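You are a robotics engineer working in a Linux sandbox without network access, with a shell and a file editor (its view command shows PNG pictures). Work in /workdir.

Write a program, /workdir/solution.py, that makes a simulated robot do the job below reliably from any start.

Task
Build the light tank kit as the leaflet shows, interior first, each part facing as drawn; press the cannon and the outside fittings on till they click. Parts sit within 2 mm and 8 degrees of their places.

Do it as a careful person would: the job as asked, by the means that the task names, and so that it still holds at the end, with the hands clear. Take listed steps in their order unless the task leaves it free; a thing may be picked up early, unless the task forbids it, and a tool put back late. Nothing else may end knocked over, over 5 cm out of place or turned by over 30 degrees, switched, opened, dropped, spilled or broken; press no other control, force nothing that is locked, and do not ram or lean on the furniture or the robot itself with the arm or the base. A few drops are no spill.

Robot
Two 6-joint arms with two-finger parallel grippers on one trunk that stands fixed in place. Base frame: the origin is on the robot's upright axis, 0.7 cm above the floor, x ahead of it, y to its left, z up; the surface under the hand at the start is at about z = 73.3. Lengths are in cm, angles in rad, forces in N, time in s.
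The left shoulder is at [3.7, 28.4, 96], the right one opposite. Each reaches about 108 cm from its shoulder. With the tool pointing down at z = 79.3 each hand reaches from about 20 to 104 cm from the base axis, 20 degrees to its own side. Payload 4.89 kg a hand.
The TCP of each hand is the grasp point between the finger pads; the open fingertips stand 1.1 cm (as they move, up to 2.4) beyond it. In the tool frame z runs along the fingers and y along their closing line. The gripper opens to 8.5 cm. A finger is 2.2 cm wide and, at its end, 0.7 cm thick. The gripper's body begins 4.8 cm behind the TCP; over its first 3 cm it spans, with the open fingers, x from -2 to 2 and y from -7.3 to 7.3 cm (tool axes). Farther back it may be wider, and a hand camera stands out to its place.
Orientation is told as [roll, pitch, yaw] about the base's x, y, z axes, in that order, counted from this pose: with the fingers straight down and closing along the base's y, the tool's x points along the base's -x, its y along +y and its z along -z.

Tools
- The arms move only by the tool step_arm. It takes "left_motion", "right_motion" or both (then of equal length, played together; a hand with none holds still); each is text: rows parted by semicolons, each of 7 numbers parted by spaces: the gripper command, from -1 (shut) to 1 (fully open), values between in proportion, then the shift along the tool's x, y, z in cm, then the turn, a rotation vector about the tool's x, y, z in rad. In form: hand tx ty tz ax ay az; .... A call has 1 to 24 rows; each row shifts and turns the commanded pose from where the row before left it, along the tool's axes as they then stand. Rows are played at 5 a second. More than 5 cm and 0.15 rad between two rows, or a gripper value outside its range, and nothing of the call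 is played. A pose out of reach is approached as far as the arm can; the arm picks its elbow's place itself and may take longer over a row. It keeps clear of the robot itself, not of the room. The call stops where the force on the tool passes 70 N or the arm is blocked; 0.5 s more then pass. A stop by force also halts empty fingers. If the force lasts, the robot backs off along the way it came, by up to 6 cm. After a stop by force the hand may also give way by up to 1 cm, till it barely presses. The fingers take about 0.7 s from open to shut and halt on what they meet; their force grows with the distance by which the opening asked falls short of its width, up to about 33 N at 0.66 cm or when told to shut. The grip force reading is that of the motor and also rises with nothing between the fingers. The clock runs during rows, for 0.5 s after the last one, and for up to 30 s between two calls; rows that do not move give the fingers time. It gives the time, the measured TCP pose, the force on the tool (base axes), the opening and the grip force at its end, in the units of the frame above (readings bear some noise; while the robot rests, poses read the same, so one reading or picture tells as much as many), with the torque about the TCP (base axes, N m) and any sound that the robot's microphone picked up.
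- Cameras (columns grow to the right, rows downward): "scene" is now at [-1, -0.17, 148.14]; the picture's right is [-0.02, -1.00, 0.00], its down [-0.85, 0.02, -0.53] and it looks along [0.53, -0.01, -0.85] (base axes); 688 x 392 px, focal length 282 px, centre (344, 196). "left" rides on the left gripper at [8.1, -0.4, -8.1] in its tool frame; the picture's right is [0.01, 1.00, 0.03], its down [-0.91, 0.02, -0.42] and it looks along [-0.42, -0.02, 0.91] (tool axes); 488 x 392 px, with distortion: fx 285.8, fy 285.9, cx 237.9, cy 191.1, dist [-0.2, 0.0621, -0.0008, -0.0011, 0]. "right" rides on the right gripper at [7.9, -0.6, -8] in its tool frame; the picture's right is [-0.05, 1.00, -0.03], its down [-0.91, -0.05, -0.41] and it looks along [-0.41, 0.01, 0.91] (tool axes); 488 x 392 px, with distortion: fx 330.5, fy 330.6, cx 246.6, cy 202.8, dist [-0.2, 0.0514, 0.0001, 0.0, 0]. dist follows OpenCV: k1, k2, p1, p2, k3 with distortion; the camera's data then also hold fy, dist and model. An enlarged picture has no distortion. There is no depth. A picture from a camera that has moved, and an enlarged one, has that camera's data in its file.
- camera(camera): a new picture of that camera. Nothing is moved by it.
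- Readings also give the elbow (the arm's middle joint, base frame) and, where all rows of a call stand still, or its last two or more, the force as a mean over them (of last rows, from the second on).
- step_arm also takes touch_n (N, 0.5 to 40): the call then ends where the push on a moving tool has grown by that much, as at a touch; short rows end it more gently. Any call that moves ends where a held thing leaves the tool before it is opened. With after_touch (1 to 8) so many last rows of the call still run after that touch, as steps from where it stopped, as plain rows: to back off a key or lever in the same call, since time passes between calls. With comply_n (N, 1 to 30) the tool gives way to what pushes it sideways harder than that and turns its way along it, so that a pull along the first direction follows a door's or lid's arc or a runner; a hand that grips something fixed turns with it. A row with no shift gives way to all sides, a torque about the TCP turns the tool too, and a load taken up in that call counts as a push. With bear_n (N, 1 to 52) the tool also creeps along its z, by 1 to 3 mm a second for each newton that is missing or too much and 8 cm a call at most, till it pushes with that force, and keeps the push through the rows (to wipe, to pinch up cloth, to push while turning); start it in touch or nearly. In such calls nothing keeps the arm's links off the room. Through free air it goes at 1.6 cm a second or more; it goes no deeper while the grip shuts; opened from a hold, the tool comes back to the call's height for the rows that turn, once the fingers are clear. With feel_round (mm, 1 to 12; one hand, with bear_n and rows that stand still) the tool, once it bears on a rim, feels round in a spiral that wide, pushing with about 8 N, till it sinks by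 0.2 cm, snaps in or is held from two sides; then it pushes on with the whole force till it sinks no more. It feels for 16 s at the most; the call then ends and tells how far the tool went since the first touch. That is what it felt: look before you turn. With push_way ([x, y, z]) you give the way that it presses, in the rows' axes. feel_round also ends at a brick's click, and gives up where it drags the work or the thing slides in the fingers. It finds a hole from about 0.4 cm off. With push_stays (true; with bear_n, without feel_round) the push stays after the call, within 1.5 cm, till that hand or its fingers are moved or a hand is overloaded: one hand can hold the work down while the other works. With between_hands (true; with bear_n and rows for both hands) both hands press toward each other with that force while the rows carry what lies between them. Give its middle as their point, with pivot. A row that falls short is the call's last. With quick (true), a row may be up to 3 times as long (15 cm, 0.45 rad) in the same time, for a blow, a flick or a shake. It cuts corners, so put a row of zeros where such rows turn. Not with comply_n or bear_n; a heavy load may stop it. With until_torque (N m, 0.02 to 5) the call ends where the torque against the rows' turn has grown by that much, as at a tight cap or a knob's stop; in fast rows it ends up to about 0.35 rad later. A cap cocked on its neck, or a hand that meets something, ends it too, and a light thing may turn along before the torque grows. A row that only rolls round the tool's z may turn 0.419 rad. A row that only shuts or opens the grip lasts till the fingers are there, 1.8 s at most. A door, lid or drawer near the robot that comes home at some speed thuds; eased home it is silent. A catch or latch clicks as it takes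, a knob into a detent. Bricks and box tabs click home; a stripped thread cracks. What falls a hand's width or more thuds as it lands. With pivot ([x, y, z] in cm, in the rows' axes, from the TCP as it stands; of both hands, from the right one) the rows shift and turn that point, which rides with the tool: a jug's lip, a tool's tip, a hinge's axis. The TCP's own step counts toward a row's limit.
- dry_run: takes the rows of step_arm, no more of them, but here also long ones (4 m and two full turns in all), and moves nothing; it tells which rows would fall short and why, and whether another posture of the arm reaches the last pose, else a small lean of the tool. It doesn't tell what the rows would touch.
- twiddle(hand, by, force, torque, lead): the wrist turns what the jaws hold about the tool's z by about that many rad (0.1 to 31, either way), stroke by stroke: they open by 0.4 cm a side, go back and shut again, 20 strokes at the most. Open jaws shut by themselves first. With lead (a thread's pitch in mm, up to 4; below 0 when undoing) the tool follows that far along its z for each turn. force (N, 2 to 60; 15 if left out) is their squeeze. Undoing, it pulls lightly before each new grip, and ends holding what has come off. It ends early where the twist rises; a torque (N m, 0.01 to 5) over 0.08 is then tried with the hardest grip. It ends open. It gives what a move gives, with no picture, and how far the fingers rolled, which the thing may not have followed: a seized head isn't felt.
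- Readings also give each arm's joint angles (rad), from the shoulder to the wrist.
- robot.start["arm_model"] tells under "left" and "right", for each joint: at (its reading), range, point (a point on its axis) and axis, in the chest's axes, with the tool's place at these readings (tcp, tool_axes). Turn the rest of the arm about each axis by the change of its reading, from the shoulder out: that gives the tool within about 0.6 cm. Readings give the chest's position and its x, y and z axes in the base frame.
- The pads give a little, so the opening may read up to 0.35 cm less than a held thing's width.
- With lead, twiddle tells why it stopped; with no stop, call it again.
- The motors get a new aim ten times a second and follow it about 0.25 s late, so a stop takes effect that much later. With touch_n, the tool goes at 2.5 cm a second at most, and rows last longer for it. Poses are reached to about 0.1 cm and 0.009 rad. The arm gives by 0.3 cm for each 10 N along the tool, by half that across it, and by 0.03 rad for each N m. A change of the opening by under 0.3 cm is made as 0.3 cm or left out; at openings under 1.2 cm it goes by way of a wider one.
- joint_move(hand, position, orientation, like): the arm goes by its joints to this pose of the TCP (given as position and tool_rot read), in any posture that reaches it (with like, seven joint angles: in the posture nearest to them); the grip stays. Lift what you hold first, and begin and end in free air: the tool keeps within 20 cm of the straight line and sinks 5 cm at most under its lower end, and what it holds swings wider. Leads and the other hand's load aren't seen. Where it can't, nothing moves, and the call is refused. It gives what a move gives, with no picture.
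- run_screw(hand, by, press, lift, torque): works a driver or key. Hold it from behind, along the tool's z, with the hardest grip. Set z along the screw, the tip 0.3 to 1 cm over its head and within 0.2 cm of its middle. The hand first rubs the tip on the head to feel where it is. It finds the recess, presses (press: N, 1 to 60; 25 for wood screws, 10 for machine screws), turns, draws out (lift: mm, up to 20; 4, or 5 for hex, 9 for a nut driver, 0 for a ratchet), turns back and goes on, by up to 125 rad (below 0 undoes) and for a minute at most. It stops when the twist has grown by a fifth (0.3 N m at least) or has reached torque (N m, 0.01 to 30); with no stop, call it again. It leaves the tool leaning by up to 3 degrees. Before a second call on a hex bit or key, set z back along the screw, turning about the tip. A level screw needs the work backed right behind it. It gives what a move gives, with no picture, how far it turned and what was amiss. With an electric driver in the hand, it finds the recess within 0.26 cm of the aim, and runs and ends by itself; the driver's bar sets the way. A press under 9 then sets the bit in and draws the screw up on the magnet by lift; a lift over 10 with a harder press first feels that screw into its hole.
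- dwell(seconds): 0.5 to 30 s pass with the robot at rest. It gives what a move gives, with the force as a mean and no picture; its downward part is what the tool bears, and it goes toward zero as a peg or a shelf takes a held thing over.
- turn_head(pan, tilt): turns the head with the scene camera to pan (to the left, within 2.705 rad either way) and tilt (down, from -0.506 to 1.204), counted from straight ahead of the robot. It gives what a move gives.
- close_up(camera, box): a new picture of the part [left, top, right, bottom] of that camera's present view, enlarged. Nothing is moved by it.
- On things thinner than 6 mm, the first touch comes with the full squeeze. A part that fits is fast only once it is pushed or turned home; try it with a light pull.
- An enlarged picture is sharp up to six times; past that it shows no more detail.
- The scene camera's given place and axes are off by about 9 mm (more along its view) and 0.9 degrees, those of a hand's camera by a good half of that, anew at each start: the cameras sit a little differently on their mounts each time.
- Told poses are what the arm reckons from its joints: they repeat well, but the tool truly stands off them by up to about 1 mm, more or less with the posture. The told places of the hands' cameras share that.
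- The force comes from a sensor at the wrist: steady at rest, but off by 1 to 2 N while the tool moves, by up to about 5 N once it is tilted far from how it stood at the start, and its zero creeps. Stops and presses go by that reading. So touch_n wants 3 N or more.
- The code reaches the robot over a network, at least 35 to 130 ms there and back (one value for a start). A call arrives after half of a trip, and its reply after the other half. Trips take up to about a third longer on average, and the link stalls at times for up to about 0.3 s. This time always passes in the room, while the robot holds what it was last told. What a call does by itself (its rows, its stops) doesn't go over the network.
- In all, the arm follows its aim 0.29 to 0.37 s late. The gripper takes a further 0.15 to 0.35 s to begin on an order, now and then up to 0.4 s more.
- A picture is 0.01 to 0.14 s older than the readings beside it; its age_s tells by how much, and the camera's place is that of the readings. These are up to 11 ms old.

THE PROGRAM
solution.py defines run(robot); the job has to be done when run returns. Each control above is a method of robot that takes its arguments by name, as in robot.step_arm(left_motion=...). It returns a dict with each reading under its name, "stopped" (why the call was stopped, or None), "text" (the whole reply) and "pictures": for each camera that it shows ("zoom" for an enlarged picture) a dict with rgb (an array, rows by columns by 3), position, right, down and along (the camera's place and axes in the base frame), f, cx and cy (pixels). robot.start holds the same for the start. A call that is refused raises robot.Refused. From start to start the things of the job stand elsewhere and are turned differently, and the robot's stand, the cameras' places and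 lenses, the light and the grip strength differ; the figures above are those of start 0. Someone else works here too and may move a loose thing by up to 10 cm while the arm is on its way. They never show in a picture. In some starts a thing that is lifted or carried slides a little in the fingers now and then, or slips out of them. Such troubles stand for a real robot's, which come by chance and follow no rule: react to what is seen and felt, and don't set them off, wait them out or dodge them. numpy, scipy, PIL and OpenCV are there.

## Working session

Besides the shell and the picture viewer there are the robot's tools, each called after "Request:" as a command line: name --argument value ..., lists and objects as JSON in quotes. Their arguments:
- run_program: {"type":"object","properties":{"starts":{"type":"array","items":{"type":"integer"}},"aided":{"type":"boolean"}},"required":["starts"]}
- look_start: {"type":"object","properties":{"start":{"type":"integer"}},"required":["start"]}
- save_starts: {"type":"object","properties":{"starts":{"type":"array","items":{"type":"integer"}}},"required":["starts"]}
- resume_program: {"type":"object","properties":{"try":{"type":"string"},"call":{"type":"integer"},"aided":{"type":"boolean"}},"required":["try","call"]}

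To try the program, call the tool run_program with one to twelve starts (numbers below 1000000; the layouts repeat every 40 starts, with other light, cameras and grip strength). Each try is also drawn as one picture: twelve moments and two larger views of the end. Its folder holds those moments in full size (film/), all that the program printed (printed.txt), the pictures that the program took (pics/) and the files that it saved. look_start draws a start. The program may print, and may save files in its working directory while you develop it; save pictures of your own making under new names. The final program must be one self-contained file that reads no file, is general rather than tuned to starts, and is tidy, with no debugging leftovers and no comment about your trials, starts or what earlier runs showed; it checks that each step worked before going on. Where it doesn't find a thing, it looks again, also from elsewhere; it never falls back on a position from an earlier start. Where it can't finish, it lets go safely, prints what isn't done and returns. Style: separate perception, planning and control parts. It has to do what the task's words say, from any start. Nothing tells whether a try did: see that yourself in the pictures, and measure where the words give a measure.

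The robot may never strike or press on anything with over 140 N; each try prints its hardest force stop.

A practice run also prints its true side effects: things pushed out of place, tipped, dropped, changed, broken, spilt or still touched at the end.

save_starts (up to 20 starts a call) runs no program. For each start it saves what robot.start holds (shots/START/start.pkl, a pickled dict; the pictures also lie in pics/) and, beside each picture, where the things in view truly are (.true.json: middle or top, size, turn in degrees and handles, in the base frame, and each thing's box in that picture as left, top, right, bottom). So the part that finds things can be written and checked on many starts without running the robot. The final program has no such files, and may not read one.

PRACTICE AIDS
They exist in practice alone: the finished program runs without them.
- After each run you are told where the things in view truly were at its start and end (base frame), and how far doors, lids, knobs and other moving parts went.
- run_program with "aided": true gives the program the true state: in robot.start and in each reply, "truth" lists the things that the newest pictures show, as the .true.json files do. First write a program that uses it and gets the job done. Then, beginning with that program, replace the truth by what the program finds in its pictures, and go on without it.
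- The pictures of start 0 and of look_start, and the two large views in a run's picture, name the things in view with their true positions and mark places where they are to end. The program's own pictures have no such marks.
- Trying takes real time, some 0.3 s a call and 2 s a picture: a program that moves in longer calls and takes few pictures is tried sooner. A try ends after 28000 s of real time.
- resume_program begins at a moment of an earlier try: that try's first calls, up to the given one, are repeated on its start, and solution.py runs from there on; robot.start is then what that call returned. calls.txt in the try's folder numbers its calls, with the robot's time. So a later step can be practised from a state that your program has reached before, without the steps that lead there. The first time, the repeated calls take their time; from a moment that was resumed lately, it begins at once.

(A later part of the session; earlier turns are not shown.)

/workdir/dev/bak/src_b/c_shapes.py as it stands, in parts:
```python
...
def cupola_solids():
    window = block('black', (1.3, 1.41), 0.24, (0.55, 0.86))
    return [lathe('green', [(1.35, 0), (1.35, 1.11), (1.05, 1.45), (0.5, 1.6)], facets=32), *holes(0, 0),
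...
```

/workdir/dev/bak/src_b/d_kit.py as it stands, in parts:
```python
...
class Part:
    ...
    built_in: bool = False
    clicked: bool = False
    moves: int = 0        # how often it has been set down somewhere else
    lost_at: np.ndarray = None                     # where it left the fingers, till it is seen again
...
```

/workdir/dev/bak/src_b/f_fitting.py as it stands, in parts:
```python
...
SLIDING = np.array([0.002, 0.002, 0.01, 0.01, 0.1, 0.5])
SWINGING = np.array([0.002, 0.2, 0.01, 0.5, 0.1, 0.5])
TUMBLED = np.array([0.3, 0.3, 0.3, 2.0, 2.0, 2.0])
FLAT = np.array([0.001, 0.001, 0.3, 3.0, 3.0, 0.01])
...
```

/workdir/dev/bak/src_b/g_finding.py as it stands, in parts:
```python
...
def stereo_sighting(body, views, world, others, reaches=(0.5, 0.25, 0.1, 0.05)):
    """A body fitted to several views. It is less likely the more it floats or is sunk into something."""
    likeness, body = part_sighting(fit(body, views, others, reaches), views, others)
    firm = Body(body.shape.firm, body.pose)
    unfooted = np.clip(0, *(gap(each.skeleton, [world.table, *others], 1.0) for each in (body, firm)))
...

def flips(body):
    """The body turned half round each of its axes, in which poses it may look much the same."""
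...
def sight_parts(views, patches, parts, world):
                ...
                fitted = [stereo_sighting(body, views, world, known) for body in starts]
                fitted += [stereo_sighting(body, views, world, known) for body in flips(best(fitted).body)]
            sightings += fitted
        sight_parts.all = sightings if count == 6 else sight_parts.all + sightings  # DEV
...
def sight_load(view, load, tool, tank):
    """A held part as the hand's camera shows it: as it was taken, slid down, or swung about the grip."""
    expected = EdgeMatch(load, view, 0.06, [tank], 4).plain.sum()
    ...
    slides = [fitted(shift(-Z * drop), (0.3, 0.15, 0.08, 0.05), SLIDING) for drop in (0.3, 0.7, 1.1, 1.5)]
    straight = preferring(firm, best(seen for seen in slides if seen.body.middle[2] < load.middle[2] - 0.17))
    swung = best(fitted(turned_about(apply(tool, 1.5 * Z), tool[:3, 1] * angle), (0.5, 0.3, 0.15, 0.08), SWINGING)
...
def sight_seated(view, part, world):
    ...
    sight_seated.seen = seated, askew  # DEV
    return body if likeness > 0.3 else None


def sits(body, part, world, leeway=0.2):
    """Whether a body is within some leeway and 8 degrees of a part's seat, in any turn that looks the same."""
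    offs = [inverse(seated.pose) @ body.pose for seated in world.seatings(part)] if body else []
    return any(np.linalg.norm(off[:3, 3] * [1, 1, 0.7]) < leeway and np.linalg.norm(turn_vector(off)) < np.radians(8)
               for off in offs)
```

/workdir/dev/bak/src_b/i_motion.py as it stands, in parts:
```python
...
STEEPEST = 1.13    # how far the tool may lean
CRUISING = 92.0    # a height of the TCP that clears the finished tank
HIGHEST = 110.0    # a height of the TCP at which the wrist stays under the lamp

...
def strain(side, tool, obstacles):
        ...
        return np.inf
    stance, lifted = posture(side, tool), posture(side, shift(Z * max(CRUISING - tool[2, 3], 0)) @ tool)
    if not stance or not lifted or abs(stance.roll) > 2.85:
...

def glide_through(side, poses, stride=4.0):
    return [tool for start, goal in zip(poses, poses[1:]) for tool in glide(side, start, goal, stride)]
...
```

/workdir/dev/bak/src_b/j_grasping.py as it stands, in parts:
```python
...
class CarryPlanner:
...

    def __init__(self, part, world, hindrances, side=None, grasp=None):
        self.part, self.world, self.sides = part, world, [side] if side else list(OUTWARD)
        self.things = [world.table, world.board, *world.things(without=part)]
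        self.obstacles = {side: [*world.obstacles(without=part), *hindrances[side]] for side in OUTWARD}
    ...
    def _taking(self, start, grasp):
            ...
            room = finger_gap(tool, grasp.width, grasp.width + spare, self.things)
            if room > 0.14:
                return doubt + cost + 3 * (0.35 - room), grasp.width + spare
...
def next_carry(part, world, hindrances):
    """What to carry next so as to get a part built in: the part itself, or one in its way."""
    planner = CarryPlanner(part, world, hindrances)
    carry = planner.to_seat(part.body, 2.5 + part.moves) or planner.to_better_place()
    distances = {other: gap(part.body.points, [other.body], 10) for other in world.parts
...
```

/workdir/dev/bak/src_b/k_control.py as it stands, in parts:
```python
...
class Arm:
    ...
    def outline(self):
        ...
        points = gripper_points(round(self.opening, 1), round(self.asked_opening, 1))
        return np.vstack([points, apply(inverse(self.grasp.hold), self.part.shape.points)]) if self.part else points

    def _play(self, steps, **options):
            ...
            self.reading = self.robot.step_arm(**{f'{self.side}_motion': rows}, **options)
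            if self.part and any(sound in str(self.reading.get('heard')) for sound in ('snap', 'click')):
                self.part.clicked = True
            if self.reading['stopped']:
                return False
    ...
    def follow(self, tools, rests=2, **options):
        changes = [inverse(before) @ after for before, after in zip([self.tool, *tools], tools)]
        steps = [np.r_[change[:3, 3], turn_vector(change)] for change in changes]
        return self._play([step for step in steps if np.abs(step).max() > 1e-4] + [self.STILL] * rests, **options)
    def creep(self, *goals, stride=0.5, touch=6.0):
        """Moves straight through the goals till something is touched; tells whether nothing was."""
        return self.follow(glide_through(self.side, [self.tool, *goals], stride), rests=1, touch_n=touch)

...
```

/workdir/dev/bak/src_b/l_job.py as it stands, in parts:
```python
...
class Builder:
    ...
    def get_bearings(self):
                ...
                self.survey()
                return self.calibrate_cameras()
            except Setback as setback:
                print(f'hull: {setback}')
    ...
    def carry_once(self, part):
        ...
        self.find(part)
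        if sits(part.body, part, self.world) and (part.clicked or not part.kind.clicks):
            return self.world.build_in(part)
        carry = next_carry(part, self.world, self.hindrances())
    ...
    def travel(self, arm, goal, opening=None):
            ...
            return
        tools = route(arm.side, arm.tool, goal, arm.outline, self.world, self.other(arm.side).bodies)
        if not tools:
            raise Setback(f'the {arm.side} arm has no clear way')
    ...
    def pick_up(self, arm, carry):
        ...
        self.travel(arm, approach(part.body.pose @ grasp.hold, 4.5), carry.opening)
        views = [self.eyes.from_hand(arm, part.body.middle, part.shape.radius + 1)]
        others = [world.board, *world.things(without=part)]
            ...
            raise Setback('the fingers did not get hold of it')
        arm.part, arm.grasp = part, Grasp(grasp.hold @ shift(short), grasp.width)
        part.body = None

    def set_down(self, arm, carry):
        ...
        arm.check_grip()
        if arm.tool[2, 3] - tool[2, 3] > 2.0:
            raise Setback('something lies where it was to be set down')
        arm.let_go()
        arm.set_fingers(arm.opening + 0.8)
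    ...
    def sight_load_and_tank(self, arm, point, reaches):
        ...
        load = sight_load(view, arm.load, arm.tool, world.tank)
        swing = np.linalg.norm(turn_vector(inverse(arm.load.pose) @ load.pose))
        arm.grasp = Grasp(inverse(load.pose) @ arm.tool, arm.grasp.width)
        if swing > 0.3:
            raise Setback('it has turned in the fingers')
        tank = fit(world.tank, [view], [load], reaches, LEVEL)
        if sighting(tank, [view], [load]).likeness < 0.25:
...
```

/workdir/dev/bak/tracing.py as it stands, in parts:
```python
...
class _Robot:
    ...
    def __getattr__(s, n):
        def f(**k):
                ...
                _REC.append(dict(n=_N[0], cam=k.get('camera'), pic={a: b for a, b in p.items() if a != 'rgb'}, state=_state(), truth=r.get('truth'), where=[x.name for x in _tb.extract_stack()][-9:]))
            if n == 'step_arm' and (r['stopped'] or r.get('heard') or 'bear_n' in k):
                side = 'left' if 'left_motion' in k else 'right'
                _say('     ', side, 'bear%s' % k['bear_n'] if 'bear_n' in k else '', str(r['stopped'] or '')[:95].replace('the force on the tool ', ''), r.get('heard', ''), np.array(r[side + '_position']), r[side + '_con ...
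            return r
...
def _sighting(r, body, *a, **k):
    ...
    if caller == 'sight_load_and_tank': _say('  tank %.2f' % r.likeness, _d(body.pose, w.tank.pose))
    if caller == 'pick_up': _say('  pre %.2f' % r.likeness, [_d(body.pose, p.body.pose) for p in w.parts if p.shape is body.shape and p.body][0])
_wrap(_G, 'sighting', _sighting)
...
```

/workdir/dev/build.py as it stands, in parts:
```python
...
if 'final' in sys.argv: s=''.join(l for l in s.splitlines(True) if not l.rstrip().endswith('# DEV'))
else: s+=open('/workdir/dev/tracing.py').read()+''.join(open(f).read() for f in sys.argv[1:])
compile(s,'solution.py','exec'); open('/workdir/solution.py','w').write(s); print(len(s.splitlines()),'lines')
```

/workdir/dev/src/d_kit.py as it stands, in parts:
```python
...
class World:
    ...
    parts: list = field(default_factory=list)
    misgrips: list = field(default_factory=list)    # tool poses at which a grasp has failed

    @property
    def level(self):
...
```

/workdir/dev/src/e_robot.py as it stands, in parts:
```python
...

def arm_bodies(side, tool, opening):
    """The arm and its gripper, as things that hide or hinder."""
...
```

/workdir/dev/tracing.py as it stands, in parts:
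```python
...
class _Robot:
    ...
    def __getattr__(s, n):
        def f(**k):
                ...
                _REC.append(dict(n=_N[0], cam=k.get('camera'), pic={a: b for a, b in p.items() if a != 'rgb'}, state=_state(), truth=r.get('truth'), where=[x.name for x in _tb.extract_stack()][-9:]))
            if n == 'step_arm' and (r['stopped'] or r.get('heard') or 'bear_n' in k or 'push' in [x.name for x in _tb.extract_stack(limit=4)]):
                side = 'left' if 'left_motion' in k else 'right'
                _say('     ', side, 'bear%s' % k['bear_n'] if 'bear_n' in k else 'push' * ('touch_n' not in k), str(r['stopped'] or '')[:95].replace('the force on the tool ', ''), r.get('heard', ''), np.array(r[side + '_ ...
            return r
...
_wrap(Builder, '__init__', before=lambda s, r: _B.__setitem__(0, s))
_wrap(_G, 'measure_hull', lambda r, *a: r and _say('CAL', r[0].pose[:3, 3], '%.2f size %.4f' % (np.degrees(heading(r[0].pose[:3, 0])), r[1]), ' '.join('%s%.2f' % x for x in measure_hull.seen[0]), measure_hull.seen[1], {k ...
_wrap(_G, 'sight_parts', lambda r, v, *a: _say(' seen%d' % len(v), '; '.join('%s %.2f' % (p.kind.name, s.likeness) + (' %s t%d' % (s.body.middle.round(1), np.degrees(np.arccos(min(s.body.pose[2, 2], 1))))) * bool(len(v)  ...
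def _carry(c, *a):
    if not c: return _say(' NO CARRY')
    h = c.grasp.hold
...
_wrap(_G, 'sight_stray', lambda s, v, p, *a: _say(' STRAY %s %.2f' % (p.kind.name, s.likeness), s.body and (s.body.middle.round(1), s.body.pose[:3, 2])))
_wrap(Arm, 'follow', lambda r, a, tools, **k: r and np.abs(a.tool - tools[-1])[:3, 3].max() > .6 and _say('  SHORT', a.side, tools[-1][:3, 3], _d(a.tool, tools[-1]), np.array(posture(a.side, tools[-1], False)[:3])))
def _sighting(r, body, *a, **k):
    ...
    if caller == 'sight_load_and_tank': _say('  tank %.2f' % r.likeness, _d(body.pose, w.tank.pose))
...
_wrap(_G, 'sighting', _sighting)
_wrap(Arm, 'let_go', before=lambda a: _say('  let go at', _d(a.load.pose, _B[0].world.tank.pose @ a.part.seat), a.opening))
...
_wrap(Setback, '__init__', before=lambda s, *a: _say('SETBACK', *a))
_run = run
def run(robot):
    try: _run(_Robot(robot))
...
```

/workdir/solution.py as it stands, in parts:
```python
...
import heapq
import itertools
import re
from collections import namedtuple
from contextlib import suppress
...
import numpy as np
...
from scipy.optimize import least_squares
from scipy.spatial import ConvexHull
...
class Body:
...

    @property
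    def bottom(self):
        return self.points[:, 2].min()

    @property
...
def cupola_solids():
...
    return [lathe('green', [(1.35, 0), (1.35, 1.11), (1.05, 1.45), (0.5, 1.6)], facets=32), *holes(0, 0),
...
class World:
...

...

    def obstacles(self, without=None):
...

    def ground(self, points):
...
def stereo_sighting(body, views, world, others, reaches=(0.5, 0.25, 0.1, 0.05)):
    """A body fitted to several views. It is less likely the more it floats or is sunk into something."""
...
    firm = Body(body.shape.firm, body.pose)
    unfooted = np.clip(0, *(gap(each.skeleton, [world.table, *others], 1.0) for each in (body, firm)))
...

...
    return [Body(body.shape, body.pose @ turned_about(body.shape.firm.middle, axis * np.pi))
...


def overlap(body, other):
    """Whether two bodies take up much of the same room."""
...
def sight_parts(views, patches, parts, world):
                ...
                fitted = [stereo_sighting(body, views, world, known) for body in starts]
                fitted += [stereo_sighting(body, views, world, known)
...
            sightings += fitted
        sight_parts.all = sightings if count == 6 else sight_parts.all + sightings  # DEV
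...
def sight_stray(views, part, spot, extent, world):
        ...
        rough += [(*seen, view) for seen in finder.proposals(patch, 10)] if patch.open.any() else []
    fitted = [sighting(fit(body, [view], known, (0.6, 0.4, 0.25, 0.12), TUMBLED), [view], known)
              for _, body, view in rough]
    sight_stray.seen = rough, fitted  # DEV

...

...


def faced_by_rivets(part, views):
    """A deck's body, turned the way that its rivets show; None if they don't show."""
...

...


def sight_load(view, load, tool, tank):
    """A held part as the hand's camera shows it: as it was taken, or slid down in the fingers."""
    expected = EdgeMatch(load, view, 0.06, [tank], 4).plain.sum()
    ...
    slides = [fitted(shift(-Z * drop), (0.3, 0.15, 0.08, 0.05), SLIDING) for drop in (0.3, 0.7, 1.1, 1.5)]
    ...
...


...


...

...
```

```bash
cd /workdir/dev && cp -r src bak/src_b && cat > e1.py <<'E'
from ed import *
# --- shapes
sub('c',"window = block('black', (1.3, 1.41), 0.24, (0.55, 0.86))","window = block('black', (1.3, 1.38), 0.24, (0.58, 0.92))")
sub('e',"""np.eye(4))

Posture""","""np.eye(4))
NECK = Body(Shape([rod('black', 7, 81, 160, facets=8)]), np.eye(4))

Posture""")
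sub('d',"""    def obstacles(self, without=None):
        return [self.table, self.board, surroundings(self.table), TRUNK, *self.things(without)]
""","""    def fixtures(self):
        return [surroundings(self.table), TRUNK, NECK]

    def obstacles(self, without=None):
        return [self.table, self.board, *self.fixtures(), *self.things(without)]
""")
sub('f',"SWINGING = np.array([0.002, 0.2, 0.01, 0.5, 0.1, 0.5])\n","")
# --- perception
sub('g',"""    likeness, body = part_sighting(fit(body, views, others, reaches), views, others)
    firm =""","""    likeness, body = free = part_sighting(fit(body, views, others, reaches), views, others)
    if likeness > 0.25 and 0.97 < body.pose[2, 2] < 0.9999:
        righted = body.moved(turned_about(body.middle, turn_between(body.pose[:3, 2], Z)))
        likeness, body = preferring(part_sighting(fit(righted, views, others, reaches[-3:], LEVEL), views, others), free)
    firm =""")
between('g',"def flips(body):","def overlap",'''def flips(body, symmetry):
    """The body turned about each of its axes to where it may look much the same."""
    return [Body(body.shape, body.pose @ turned_about(body.shape.firm.middle, axis * np.pi))
            for axis in (X, Y, Z / symmetry) if body]


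''')
sub('g',"""                fitted += [stereo_sighting(body, views, world, known) for body in flips(best(fitted).body)]
""","""                fitted += [stereo_sighting(body, views, world, known)
                           for body in flips(best(fitted).body, kind.symmetry)]
""")
between('g',"    fitted = [sighting(fit(body, [view], known, (0.6, 0.4, 0.25, 0.12), TUMBLED)","def faced_by_rivets",'''    fitted = [sighting(fit(body, [view], known, (0.6, 0.4, 0.25, 0.12), TUMBLED), [view], known)
              for _, body, view in rough]
    sight_stray.seen = rough, fitted  # DEV

    def best_apart(bodies):
        sightings = (stereo_sighting(body, views, world, known, (0.8, 0.5, 0.25, 0.1, 0.05)) for body in bodies)
        return best(seen for seen in sightings if not any(overlap(seen.body, other) for other in known[1:]))

    seen = best_apart(seen.body for seen in sorted(fitted, key=lambda seen: -seen.likeness)[:20])
    return best([seen, best_apart(flips(seen.body, part.kind.symmetry))])


''')
sub('g',"as it was taken, slid down, or swung about the grip.","as it was taken, or slid down in the fingers.")
between('g',"    straight = preferring(firm,","def sight_seated",'''    slid = best(seen for seen in slides if seen.body.middle[2] < load.middle[2] - 0.17)
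    sight_load.seen = [firm] + [slid] * (preferring(firm, slid) is slid)  # DEV
    return preferring(firm, slid).body


''')
sub('g',"return body if likeness > 0.3 else None","return body if likeness > 0.2 else None")
# --- motion
sub('i',"CRUISING = 92.0    # a height of the TCP that clears the finished tank\n","")
sub('i',"posture(side, shift(Z * max(CRUISING - tool[2, 3], 0)) @ tool)","posture(side, shift(Z * np.clip(92 - tool[2, 3], 0, 8)) @ tool)")
between('i',"def route(","def tool_turns",'''def headroom(side, tool, outline, world):
    """How far a hand stands over the height at which it safely passes the loose parts and, near it, the tank."""
    centres, radii = limb_balls(posture(side, tool, strict=False))
    centres, radii = np.vstack([centres, apply(tool, outline)]), np.r_[radii, np.zeros(len(outline))]
    loose_top = max([world.level + 2.5] + [body.top for body in world.loose()])
    near_tank = world.tank.is_near(centres, radii[:, None] + [3.5, 3.5, np.inf])
    return (centres[:, 2] - radii - np.maximum(loose_top, near_tank * world.tank.top)).min() - 1.5


def route(side, start, goal, outline, world, other_arm, loaded=False):
    """Tool poses up over the kit, across and down to a goal, or None. A load is carried low and slowly.

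    The outline holds points of the fingers and their load, in the tool's frame.
    """
    obstacles = [world.leaflet, *world.fixtures(), *other_arm]
    stride, lowest = (2.0, min(start[2, 3], goal[2, 3])) if loaded else (3.5, np.inf)

    def lift(tool):
        return max(-headroom(side, tool, outline, world), min(lowest - tool[2, 3], 0))

    def room(tool):
        stance = posture(side, tool)
        return min(arm_gap(stance, obstacles, 2.5), gap(apply(tool, outline), obstacles, 2.5)) if stance else -np.inf

    first, last = (shift(Z * max(lift(tool), 0)) @ tool for tool in (start, goal))
    hubs = [last[:3, 3], first[:3, 3]] + [(x, OUTWARD[side] * y, z) for z in (95, 106)
                                          for y in (15, 0, 30) for x in (38, 50, 30, 62)]
    detours = [[]] + [[pose(first[:3, :3], hub), pose(last[:3, :3], hub)] for hub in hubs] \\
        + [[pose(DOWN, hub)] for hub in hubs]
    for wanted in (max(min(room(first), room(last)) - 0.3, 0.5), 0.5):
        for detour in detours:
            across = np.array([first, *glide_through(side, [first, *detour, last], stride)])
            across[:, 2, 3] = maximum_filter1d([tool[2, 3] + lift(tool) for tool in across], 3)
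            if all(room(tool) >= wanted for tool in across[1:-1]):
                return glide_through(side, [start, first, *across[1:-1], last, goal], 1.05 * stride)
        lowest = np.inf
    return None


''')
sub('i',"def glide_through(side, poses, stride=4.0):","def glide_through(side, poses, stride):")
sub('a',"from scipy.optimize","from scipy.ndimage import maximum_filter1d\nfrom scipy.optimize")
sub('a',"import itertools\n","import itertools\nimport re\n")
sub('a',"""    @property
    def upright(self):""","""    @property
    def top(self):
        return self.points[:, 2].max()

    @property
    def upright(self):""")
sub('i',"def work_area(",'''def feeling_pose(side, world, hindrances, opening):
    """A pose in which the fingertips touch a bare stretch of a fender, or None."""
    size = world.parts[0].size
    tools = [world.tank.pose @ pose(turn(Z * way * np.pi / 2) @ DOWN, np.multiply((-3.0, fender * 5.8, 4.4), size))
             @ shift(-Z * fingertip(opening)) for fender in SIDES for way in SIDES]
    strains = [strain(side, tool, [*world.obstacles(), *hindrances[side]]) for tool in tools]
    return tools[np.argmin(strains)] if min(strains) < np.inf else None


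def work_area(''')
# --- grasping
sub('j',"""    taking out of the plan.
""","""    taking out of the plan. Margin is the room that the fingers need where they take the part.
""")
sub('j',"""side=None, grasp=None):
        self.part, self.world, self.sides = part, world, [side] if side else list(OUTWARD)
""","""side=None, grasp=None, margin=0.14):
        self.part, self.world, self.margin = part, world, margin
        self.sides = [side] if side else list(OUTWARD)
""")
sub('j',"if room > 0.14:","if room > self.margin:")
between('j',"    planner = CarryPlanner(part, world, hindrances)\n",None,'''    distances = {other: gap(part.body.points, [other.body], 10) for other in world.parts
                 if other.body and other is not part}
    for margin in (0.14, 0.02):
        planner = CarryPlanner(part, world, hindrances, margin=margin)
        carry = planner.to_seat(part.body, 2.5 + part.moves) or planner.to_better_place()
        for other in sorted(distances, key=distances.get):
            if not carry and distances[other] < 10:
                carry = CarryPlanner(other, world, hindrances, margin=margin).to_better_place(part.body.middle)
        if carry:
            return carry
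    return None


''')
# --- control
sub('k',"""        self.part = self.grasp = None

    @property
    def tool(self):
        rotation = Rotation.from_euler('xyz', self.reading[f'{self.side}_tool_rot']).as_matrix()
        return pose(rotation @ DOWN, self.reading[f'{self.side}_position'])
""","""        self.tip_error = np.eye(4)    # where the fingers truly are, from where they are told to be
        self.part = self.grasp = None
        self.clicked = False          # whether the part that it took last is clicked home

    @property
    def tool(self):
        rotation = Rotation.from_euler('xyz', self.reading[f'{self.side}_tool_rot']).as_matrix()
        return pose(rotation @ DOWN, self.reading[f'{self.side}_position']) @ self.tip_error

    @property
    def force(self):
        return np.array(self.reading[f'{self.side}_contact_force'])
""")
sub('k',"self.part.shape.points)]) if self.part else points","self.part.shape.skeleton)]) if self.part else points")
sub('k',"""            if self.part and any(sound in str(self.reading.get('heard')) for sound in ('snap', 'click')):
                self.part.clicked = True
""","""            for sound in re.findall('snap|click|pop', str(self.reading.get('heard'))):
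                self.clicked = sound != 'pop'
""")
sub('k',"""        changes = [inverse(before) @ after for before, after in zip([self.tool, *tools], tools)]
""","""        told = [tool @ inverse(self.tip_error) for tool in (self.tool, *tools)]
        changes = [inverse(before) @ after for before, after in zip(told, told[1:])]
""")
sub('k',"stride), rests=1, touch_n=touch)","stride), touch_n=touch)")
between('k',"    def press_down(","    def set_fingers",'''    def rest_lightly(self):
        """Lets the hand bear with next to no force on what it touches or presses."""
        self._play([self.STILL] * 5, bear_n=2, push_way=(-self.tool[2, :3]).tolist())

    def press_down(self, limit):
        """Presses the held part till it clicks or the force is at a limit, giving way sideways, and eases off."""
        def push(vector):
            return self._play([np.r_[vector @ self.tool[:3, :3], 0, 0, 0], self.STILL])

        if self.clicked:
            return
        given = np.zeros(3)
        for _ in range(16):
            aside = 0.02 * self.force * [1, 1, 0]
            given += aside
            if not push(aside - Z * np.clip((limit - self.force[2]) / 30, 0.1, 0.3)):
                given[:] = 0
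                break
            if self.clicked or self.force[2] > limit:
                break
        push(-given + Z * self.force[2] / 45)
        self.rest_lightly()

''')
sub('k',"""        if self.opening < 0.3:
            self.part.lost_at""","""        if abs(self.opening - self.grasp.width) > 0.35:
            self.set_fingers(0)
        if self.opening < 0.3:
            self.part.lost_at""")
# --- job
sub('l',"""                return self.calibrate_cameras()
""","""                self.calibrate_cameras()
                return self.calibrate_fingers()
""")
sub('l',"""                    self.take_stock()
                    self.empty_hands()
""","""                    self.empty_hands()
                    self.take_stock()
""")
sub('l',"self.other(arm.side).bodies)\n        if not tools","self.other(arm.side).bodies, bool(arm.part))\n        if not tools")
sub('l',"""arm was stopped on its way')
""","""arm was stopped on its way')
        if np.linalg.norm((arm.tool - goal)[:3, 3]) > 1.5:
            self.world.misgrips.append(goal)
            raise Setback(f'the {arm.side} arm has fallen short')
""")
sub('l',"""    def take_stock(self):""",'''    def calibrate_fingers(self, opening=4.5):
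        """Learns how far each hand's fingertips stand from its camera, by touching the hull."""
        for side in self.arms:
            tool = feeling_pose(side, self.world, self.hindrances(), opening)
            if tool is None:
                continue
            arm = self.take_turn(side)
            self.travel(arm, shift(3 * Z) @ tool, opening)
            if not still_there(self.world.tank, self.eyes.from_hand(arm, tool[:3, 3], 8.0), []):
                raise Setback('it has moved')
            if not arm.creep(shift(0.8 * Z) @ tool) or arm.creep(shift(-0.8 * Z) @ tool, stride=0.1, touch=4.0):
                raise Setback('it is not felt where it is seen')
            arm.rest_lightly()
            arm.tip_error = arm.tip_error @ shift(Z * (arm.tool - tool)[2, 3])
            arm.rise(3.0)

    def take_stock(self):''')
sub('g',"def sight_load(",'''def still_there(body, view, others):
    """The body as one view shows it, if it stands where it stood; else None."""
    body = fit(body, [view], others, (0.25, 0.1, 0.05), STANDING)
    return body if sighting(body, [view], others).likeness > 0.2 else None


def sight_load(''')
between('l',"        views = [self.eyes.from_hand(arm, part.body.middle","            part.body = None\n",'''        view = self.eyes.from_hand(arm, part.body.middle, part.shape.radius + 1)
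        body = still_there(part.body, view, [world.board, *world.things(without=part)])
        if not body:
''')
sub('l',"""        arm.part, arm.grasp = part, Grasp(grasp.hold @ shift(short), grasp.width)
""","""        arm.part, arm.grasp, arm.clicked = part, Grasp(grasp.hold @ shift(short), grasp.width), False
""")
sub('l',"""        if arm.tool[2, 3] - tool[2, 3] > 2.0:
            raise Setback('something lies where it was to be set down')
""","")
sub('l',"""        swing = np.linalg.norm(turn_vector(inverse(arm.load.pose) @ load.pose))
""","")
sub('l',"""        if swing > 0.3:
            raise Setback('it has turned in the fingers')
""","")
sub('l',"""            raise Setback('the tank has moved')
""","""            self.take_stock()
            raise Setback('the tank has moved')
""")
sub('l',"""        if sits(part.body, part, self.world) and (part.clicked or not part.kind.clicks):
""","""        if not part.kind.clicks and sits(part.body, part, self.world):
""")
sub('d',"    clicked: bool = False\n","")
between('l',"        self.travel(arm, tool_at(Z * (world.tank.shape.high[2]","def run(robot)",'''        def is_home():
            return arm.clicked if part.kind.clicks else height() < max(0.3, carry.fall + 0.2)

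        self.travel(arm, tool_at(Z * (world.tank.shape.high[2] - seat[2, 3] + 1.5)))
        self.sight_load_and_tank(arm, carry.goal.middle, (0.8, 0.4, 0.2, 0.08))
        for nudge in np.array(self.NUDGES) @ [X, Y]:
            arm.creep(tool_at(hover * [1, 1, 0] + Z * max(height() - 1, hover[2])), tool_at(hover))
            self.sight_load_and_tank(arm, carry.goal.middle, (0.3, 0.15, 0.06))
            arm.creep(tool_at(hover + nudge), tool_at(nudge + 0.8 * Z), tool_at(nudge - 0.8 * Z), stride=0.15)
            arm.check_grip()
            if height() > 1.2:
                raise Setback('it meets something over its seat')
            if not is_home():
                arm.press_down(20 if part.kind.clicks else 9)
            if part.kind.clicks and height() < 0.35:
                arm.press_home()
            arm.check_grip()
            if is_home():
                break
            arm.rise(max(hover[2] - height(), 0.3))
        else:
            raise Setback('it does not go onto its pegs')
        arm.let_go()
        arm.rise(6.0)
        seen = sight_seated(self.eyes.from_hand(arm, carry.goal.middle, 7.0), part, world)
        if arm.clicked if part.kind.clicks else sits(seen, part, world):
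            world.build_in(part)
        else:
            part.body = seen or world.seated(part)


''')
sub('k',"    def set_fingers(",'''    def press_home(self):
        """Presses a part that is on its pegs till it clicks; if it won't, it may settle for a second go."""
        self.press_down(self.HARDEST)
        if not self.clicked:
            self.set_fingers(self.opening + RELEASE)
            self.set_fingers(0)
            self.press_down(self.HARDEST)

    def set_fingers(''')
sub('k',"    STILL = np.zeros(6)\n","    STILL = np.zeros(6)\n    HARDEST = 54    # the hardest press, in N\n")
sub('g',"""def sits(body, part, world, leeway=0.2):
    \"\"\"Whether a body is within some leeway and 8""","""def sits(body, part, world):
    \"\"\"Whether a body is within 2 mm and 8""")
sub('g',"< leeway and","< 0.2 and")
# --- tracing
T='/workdir/dev/tracing.py'
sub(T,"or 'bear_n' in k):","or 'bear_n' in k or 'push' in [x.name for x in _tb.extract_stack(limit=4)]):")
sub(T,"'bear%s' % k['bear_n'] if 'bear_n' in k else ''","'bear%s' % k['bear_n'] if 'bear_n' in k else 'push' * ('touch_n' not in k)")
sub(T,"""    if caller == 'pick_up': _say('  pre %.2f' % r.likeness, [_d(body.pose, p.body.pose) for p in w.parts if p.shape is body.shape and p.body][0])""",
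"""    if caller == 'still_there': _say('  pre %.2f' % r.likeness, [_d(body.pose, b.pose) for b in w.things() if b.shape is body.shape][0])""")
sub(T,"_wrap(Setback,","_wrap(Builder, 'calibrate_fingers', lambda r, s: _say('TIPS', [a.tip_error[2, 3].round(3) for a in s.arms.values()]))\n_wrap(World, 'build_in', lambda r, w, p: _say('BUILT', p.kind.name))\n_wrap(Setback,")
sub(T,""", np.array(posture(a.side, tools[-1], False)[:3]), a.reading['text'][:200].replace('\\n', ' ')))""",""", np.array(posture(a.side, tools[-1], False)[:3])))""")
sub(T,".max() > .35 and",".max() > .6 and")
E
python e1.py && python build.py && python -c "
import ast;ast.parse(open('/workdir/solution.py').read())"; cat t17.py
```

```text
2380 lines
from lib import *
import time
for st in map(int,sys.argv[1:]):
    W=fakeworld(st); rest={k:resting_pose(k,W,W.tank.middle) for k in OUTWARD}; other={'left':'right','right':'left'}
    H={k:arm_bodies(other[k],rest[other[k]],8.5) for k in OUTWARD}; out=[]; T0=time.time(); V=len(sys.argv)<3
    eye=np.array([0,0,148.]); 
    for k in OUTWARD:
        cv=calibration_viewpoints(k,W,H); seq=[rest[k],unhiding_pose(k,W,eye),*cv,rest[k]]
        if len(cv)<6: out.append(f'cal {k} {len(cv)}')
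        for a,b in zip(seq,seq[1:]):
            if route(k,a,b,gripper_points(8.5),W,H[k]) is None: out.append('CALROUTE')
    for p in W.parts:
        for n in range(6):
            rest={k:resting_pose(k,W,p.body.middle) for k in OUTWARD}; H={k:arm_bodies(other[k],rest[other[k]],8.5) for k in OUTWARD}
            t0=time.time(); vp=stereo_viewpoints(p.body,W,H,rest,[])
            if not vp: out.append(p.kind.name+' NOVIEW')
            t1=time.time(); c=next_carry(p,W,H)
            if not c: out.append(p.kind.name+' NOPLAN'); W.build_in(p); break
            q=c.part; pick=q.body.pose@c.grasp.hold; drop=c.goal.pose@c.grasp.hold; t2=time.time(); ol=np.vstack([gripper_points(round(c.grasp.width,1)),apply(inverse(c.grasp.hold),q.shape.points)])
            R=[route(c.side,pick,drop,ol,W,H[c.side]),route(c.side,drop,rest[c.side],gripper_points(8.5),W,H[c.side])]
            if vp: k,pr=vp; R+=[route(k,rest[k],pr[0],gripper_points(8.5),W,H[k]),route(k,*pr,gripper_points(8.5),W,H[k]),route(c.side,pr[1] if k==c.side else rest[c.side],pick,gripper_points(8.5),W,H[c.side])]
            d='%s %s c%.1f t%d/%d %s z%.2f f%.2f o%.1f'%(q.kind.name[:8],c.side[0],c.cost,np.degrees(tilt(pick)),np.degrees(tilt(drop)),'XY'[int(abs(c.grasp.hold[1,1])>.5)],apply(c.grasp.hold,[0,0,fingertip(c.grasp.width)])[2],c.fall,c.opening-c.grasp.width)+('' if c.seats else ' MOVE')+''.join(' NOROUTE%d'%i for i,r in enumerate(R) if r is None)
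            if V: print(d,'%.1f %.1f %.1fs'%(t1-t0,t2-t1,time.time()-t2),[r and len(r) for r in R])
            elif 'NOR' in d or (not c.seats and (q is not p or n)) or (c.seats and tilt(drop)>.1 and c.cost>4) or t2-t1>15: out.append(d+(' %ds'%(t2-t1))*(t2-t1>15))
            if c.seats: W.build_in(p); break
            q.body=c.goal; q.moves+=1
        else: out.append(p.kind.name+' LOOP'); W.build_in(p)
    print(st,'%.0fs'%(time.time()-T0),'; '.join(out),flush=True)
```

```bash
cd /workdir/dev && cat > e2.py <<'E'
from ed import *
between('k',"        if self.clicked:\n            return\n","    def press_home",'''        start, given = self.tool, np.zeros(3)
        for _ in range(16):
            if self.clicked or self.force[2] > limit:
                break
            aside = 0.018 * self.force * [1, 1, 0]
            given += aside
            if not push(aside - Z * np.clip((limit - self.force[2]) / 30, 0.1, 0.3)):
                return
        push((self.tool - start)[:3, 3] * [1, 1, 0] - given + Z * self.force[2] / 45)
        self.rest_lightly()

''')
sub('k',"bear_n=2,","bear_n=3,")
sub('l',"if part.kind.clicks and height() < 0.35:","if part.kind.clicks and not arm.clicked and height() < 0.35:")
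sub('l',"            self.world.misgrips.append(goal)\n","            self.world.snags.append(elbow_body(arm.side, goal))\n")
sub('d',"""has failed
""","""has failed
    snags: list = field(default_factory=list)       # bodies in places that an elbow could not get to
""")
sub('d',"*self.fixtures(), *self.things(without)]","*self.fixtures(), *self.snags, *self.things(without)]")
sub('e',"def arm_bodies(",'''def elbow_body(side, tool):
    return Body(Shape([block('grey', 1, 1, 1)]), shift(posture(side, tool, strict=False).limbs[1][0]))


def arm_bodies(''')
between('i',"    stride, lowest = (2.0","    def room(tool):",'''    stride = 2.0 if loaded else 3.5

''')
between('i',"    first, last = (shift(Z * max(lift","    hubs =",'''    first, last = (shift(-Z * min(headroom(side, tool, outline, world), 0)) @ tool for tool in (start, goal))
''')
between('i',"    for wanted in (max(min(room(first)","def tool_turns",'''    ample = max(min(room(first), room(last)) - 0.3, 0.5)
    ceilings = [min(start[2, 3], goal[2, 3])] * loaded + [np.inf]
    for wanted, ceiling, detour in itertools.product((ample, 0.5), ceilings, detours):
        across = np.array([first, *glide_through(side, [first, *detour, last], stride)])
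        heights = [max(tool[2, 3] - headroom(side, tool, outline, world), min(tool[2, 3], ceiling)) for tool in across]
        across[:, 2, 3] = maximum_filter1d(heights, 3)
        if all(room(tool) >= wanted for tool in across[1:-1]):
            return glide_through(side, [start, first, *across[1:-1], last, goal], 1.05 * stride)
    return None


''')
sub('/workdir/dev/t17.py',"R=[route(c.side,pick,drop,ol,W,H[c.side])","R=[route(c.side,pick,drop,ol,W,H[c.side],True)")
sub('/workdir/dev/t17.py',"        if len(cv)<6:","        if feeling_pose(k,W,H,4.5) is None: out.append('NOFEEL '+k)\n        if len(cv)<6:")
E
python e2.py && python build.py && time python t17.py 39 | cut -c1-110; cat par.sh
```

```text
2380 lines
gearbox l c1.0 t0/0 Y z2.10 f0.00 o1.1 0.4 0.7 0.1s [24, 23, 14, 7, 7]
seat r c1.6 t0/0 Y z0.43 f0.00 o1.1 0.5 0.6 0.1s [21, 22, 17, 7, 7]
shell bi r c1.7 t0/0 Y z0.88 f0.00 o1.1 0.2 1.3 0.1s [29, 22, 22, 7, 11]
engine r c3.1 t15/15 Y z2.22 f0.00 o1.1 0.2 1.0 0.1s [24, 22, 22, 7, 8]
radiator r c3.2 t15/15 Y z2.28 f0.00 o1.1 0.2 2.0 0.1s [22, 22, 23, 7, 8]
fuel cel l c1.3 t0/0 Y z1.55 f0.00 o1.1 0.4 2.3 0.1s [19, 19, 13, 7, 8]
nose dec r c3.8 t0/0 X z0.72 f0.22 o1.1 0.2 1.3 0.1s [23, 22, 22, 7, 10]
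turret d r c4.3 t0/0 X z1.27 f0.45 o1.1 0.3 3.2 0.1s [30, 22, 19, 7, 20]
exhaust  r c3.0 t0/0 X z0.61 f0.22 o1.1 0.2 1.0 0.1s [23, 22, 21, 7, 24]
grille d l c4.6 t0/0 X z1.27 f0.56 o1.1 0.4 4.9 0.1s [31, 20, 15, 7, 17]
turret l c0.8 t0/0 Y z0.47 f0.00 o1.1 0.3 0.9 0.1s [23, 22, 12, 7, 11]
cannon l c1.2 t0/0 Y z0.36 f0.00 o1.1 0.4 0.5 0.1s [29, 22, 16, 7, 24]
searchli r c5.5 t30/30 X z0.77 f0.00 o1.1 MOVE 0.1 0.5 0.1s [33, 20, 26, 7, 23]
searchli r c1.6 t0/0 Y z0.49 f0.00 o1.1 0.3 0.0 0.1s [23, 21, 18, 7, 13]
cupola r c1.9 t0/0 Y z0.38 f0.00 o1.1 0.4 0.9 0.1s [15, 21, 18, 7, 8]
hatch l c2.5 t0/0 Y z0.35 f0.00 o1.1 0.2 1.2 0.1s [32, 24, 15, 7, 8]
crate r c1.5 t0/0 X z0.36 f0.00 o1.1 0.2 1.2 0.1s [28, 24, 20, 7, 13]
crate r c2.6 t30/30 Y z1.05 f0.00 o1.1 MOVE 0.1 0.6 0.1s [30, 20, 24, 7, 12]
crate r c1.3 t0/0 X z0.36 f0.00 o1.1 0.3 0.6 0.1s [16, 21, 18, 7, 13]
drum r c4.3 t43/45 X z1.33 f0.00 o1.1 MOVE 0.2 1.1 0.1s [32, 19, 16, 7, 27]
drum l c1.2 t0/0 X z0.67 f0.00 o1.1 0.3 0.3 0.1s [20, 20, 16, 7, 15]
drum r c4.1 t43/45 X z1.33 f0.00 o1.1 MOVE 0.2 0.3 0.1s [28, 18, 18, 7, 25]
drum r c1.1 t0/0 X z0.67 f0.00 o1.1 0.3 0.2 0.1s [17, 21, 18, 7, 7]
39 37s 
#!/bin/bash
# usage: par.sh script args...  (two processes)
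export OMP_NUM_THREADS=1 OPENBLAS_NUM_THREADS=1; s=$1; shift; a=(); b=(); i=0
for x in "$@"; do if ((i++%2)); then b+=($x); else a+=($x); fi; done
python $s ${a[@]} > /tmp/o1.txt 2>&1 & python $s ${b[@]} > /tmp/o2.txt 2>&1; wait; cat /tmp/o1.txt /tmp/o2.txt
real	0m37.857s
user	0m37.820s
sys	0m0.145s
```

```bash
cd /workdir/dev && (nohup ./par.sh t17.py $(seq 0 38) > /tmp/plan_all.txt 2>&1 &) ; echo started
```

```text
started
```

Request:
run_program --starts '[2,39,1]' --aided true

```text
start 2: the program ran to its end; ended at 1341 s after 518 calls; force stops 0; side effects: none; picture: runs/016_start2/film.png
truly, at the start (base frame, cm): tank lower hull middle [72.4, -1.9, 78.2], turned -107.0 degrees; model gearbox middle [76.9, 28.0, 77.4], turned -106.0 degrees; model seat middle [59.1, -8.9, 77.6], turned -63.0 degrees; shell bin middle [72.4, -37.2, 77.5], turned -99.0 degrees; model engine middle [80.0, -17.0, 77.5], turned -52.0 degrees; model radiator middle [80.4, 34.6, 77.5], turned -10.0 degrees; model fuel cell middle [86.7, -39.9, 75.7], turned -54.0 degrees; tank nose deck middle [55.8, -39.0, 76.8], turned 93.0 degrees; tank turret deck middle [72.9, -46.3, 76.1], turned 70.0 degrees; tank grille deck middle [68.4, 31.4, 76.7], turned 117.0 degrees; tank exhaust deck middle [69.7, 22.6, 77.0], turned -67.0 degrees; tank turret middle [56.5, -26.0, 77.4], turned -89.0 degrees; model cannon middle [58.5, 20.5, 76.6], turned 97.0 degrees; tank cupola middle [58.1, 36.2, 76.6], turned 38.0 degrees; model searchlight middle [65.6, -26.8, 76.4], turned -48.0 degrees; round tank hatch middle [78.0, 15.6, 76.4], turned 112.0 degrees
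truly, at the end (base frame, cm): tank lower hull middle [72.4, -1.7, 78.2], turned -107.0 degrees; model gearbox middle [70.0, -9.7, 79.0], turned 72.0 degrees; model seat middle [70.9, -6.7, 79.2], turned -107.0 degrees; shell bin middle [72.0, -2.9, 79.1], turned -108.0 degrees; model engine middle [73.6, 2.1, 79.1], turned 72.0 degrees; model radiator middle [74.7, 5.5, 79.1], turned -107.0 degrees; model fuel cell middle [75.3, 7.4, 79.0], turned 72.0 degrees; tank nose deck middle [61.1, -19.6, 76.7], turned 25.0 degrees; tank turret deck middle [72.9, -46.3, 76.1], turned 70.0 degrees; tank grille deck middle [68.4, 31.4, 76.7], turned 117.0 degrees; tank exhaust deck middle [69.7, 22.6, 77.0], turned -67.0 degrees; tank turret middle [59.4, 7.3, 77.4], turned 45.0 degrees; model cannon middle [58.5, 20.5, 76.6], turned 97.0 degrees; tank cupola middle [58.1, 36.2, 76.6], turned 38.0 degrees; model searchlight middle [76.3, -21.1, 76.8], turned 180.0 degrees; round tank hatch middle [78.0, 15.6, 76.4], turned 112.0 degrees
Stopped: the nose deck could not be built in. Parts not built in: nose deck, turret deck, exhaust de

start 39: the program ran to its end; ended at 1207 s after 548 calls; force stops 0; side effects: none; picture: runs/016_start39/film.png
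truly, at the start (base frame, cm): tank lower hull middle [71.1, 1.4, 76.8], turned -44.0 degrees; model gearbox middle [60.9, 25.9, 76.0], turned -159.0 degrees; model seat middle [61.3, -9.3, 76.2], turned -154.0 degrees; shell bin middle [90.9, -37.4, 75.3], turned 121.0 degrees; model engine middle [94.1, -15.1, 76.1], turned 153.0 degrees; model radiator middle [90.8, -7.9, 76.1], turned -177.0 degrees; model fuel cell middle [57.2, 30.1, 76.0], turned 146.0 degrees; tank nose deck middle [95.9, -30.1, 75.4], turned 53.0 degrees; tank turret deck middle [78.2, -26.0, 75.6], turned 139.0 degrees; tank grille deck middle [57.9, 18.2, 75.3], turned 132.0 degrees; tank exhaust deck middle [85.0, -18.9, 75.6], turned 73.0 degrees; tank turret middle [52.2, 22.8, 76.0], turned 67.0 degrees; model cannon middle [53.0, 7.8, 75.3], turned 117.0 degrees; tank cupola middle [59.9, -2.4, 75.2], turned 138.0 degrees; model searchlight middle [105.7, -23.3, 74.6], turned 68.0 degrees; round tank hatch middle [61.2, 38.5, 74.2], turned 43.0 degrees
truly, at the end (base frame, cm): tank lower hull middle [71.1, 1.4, 76.8], turned -44.0 degrees; model gearbox middle [76.8, -4.0, 77.5], turned 136.0 degrees; model engine middle [68.4, 4.0, 77.6], turned 136.0 degrees; model radiator middle [66.0, 6.3, 77.6], turned 136.0 degrees; model fuel cell middle [64.7, 7.6, 77.5], turned 136.0 degrees; tank nose deck middle [76.5, -3.7, 79.7], turned -44.0 degrees; tank turret deck middle [72.5, 0.1, 79.7], turned -44.0 degrees; tank grille deck middle [68.8, 3.7, 79.4], turned -44.0 degrees; tank exhaust deck middle [65.2, 7.1, 79.7], turned -44.0 degrees; tank turret middle [73.3, -0.6, 81.8], turned -43.0 degrees; model cannon middle [77.8, -4.9, 81.6], turned -43.0 degrees; tank cupola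 middle [72.4, 1.4, 83.5], turned -179.0 degrees; model searchlight middle [72.3, -1.9, 83.7], turned -43.0 degrees; round tank hatch middle [78.7, -2.1, 80.8], turned 39.0 degrees; model locker middle [76.3, 3.9, 79.3], turned 136.0 degrees; model fuel drum middle [61.8, 2.9, 79.7], turned 136.0 degrees

start 1: the program ran to its end; ended at 1199 s after 538 calls; force stops 0; side effects: none; picture: runs/016_start1/film.png
truly, at the start (base frame, cm): tank lower hull middle [79.9, -3.1, 77.9], turned -89.0 degrees; model gearbox middle [86.4, 29.0, 77.2], turned -171.0 degrees; model seat middle [60.6, 15.5, 77.3], turned 88.0 degrees; shell bin middle [77.1, -32.9, 77.3], turned -61.0 degrees; model engine middle [90.1, -21.6, 77.2], turned -168.0 degrees; model radiator middle [78.2, -18.0, 77.2], turned -29.0 degrees; model fuel cell middle [91.7, -15.6, 77.2], turned -64.0 degrees; tank nose deck middle [86.4, -43.4, 76.3], turned -134.0 degrees; tank turret deck middle [77.3, 20.4, 76.7], turned 94.0 degrees; tank grille deck middle [73.3, 28.4, 76.4], turned 77.0 degrees; tank exhaust deck middle [80.9, -26.7, 76.8], turned -91.0 degrees; tank turret middle [66.1, -25.0, 77.1], turned 102.0 degrees; model cannon middle [68.6, 19.0, 76.4], turned -98.0 degrees; tank cupola middle [65.3, 31.1, 76.3], turned 121.0 degrees; model searchlight middle [96.5, -42.9, 75.3], turned -99.0 degrees; round tank hatch middle [87.0, 17.5, 76.1], turned 124.0 degrees
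truly, at the end (base frame, cm): tank lower hull middle [80.0, -3.1, 77.9], turned -89.0 degrees; model gearbox middle [80.1, -11.2, 78.7], turned 91.0 degrees; model seat middle [80.1, -8.1, 78.9], turned -89.0 degrees; model engine middle [79.9, 0.8, 78.8], turned -89.0 degrees; model radiator middle [79.8, 4.3, 78.8], turned 91.0 degrees; tank nose deck middle [80.1, -10.9, 81.0], turned -89.0 degrees; tank turret deck middle [80.0, -5.1, 80.9], turned -89.0 degrees; tank grille deck middle [79.9, 0.3, 80.7], turned -89.0 degrees; tank exhaust deck middle [79.8, 5.5, 81.0], turned -89.0 degrees; tank turret middle [80.0, -6.2, 83.1], turned -88.0 degrees; model cannon middle [80.2, -12.7, 83.0], turned -89.0 degrees; tank cupola middle [80.9, -4.0, 84.9], turned 136.0 degrees; model searchlight middle [78.4, -6.4, 85.2], turned -89.0 degrees; round tank hatch middle [82.9, -11.3, 82.2], turned 101.0 degrees; model locker middle [85.6, -5.0, 80.6], turned -89.0 degrees; model fuel drum middle [74.2, 4.9, 81.0], turned 91.0 degrees
```

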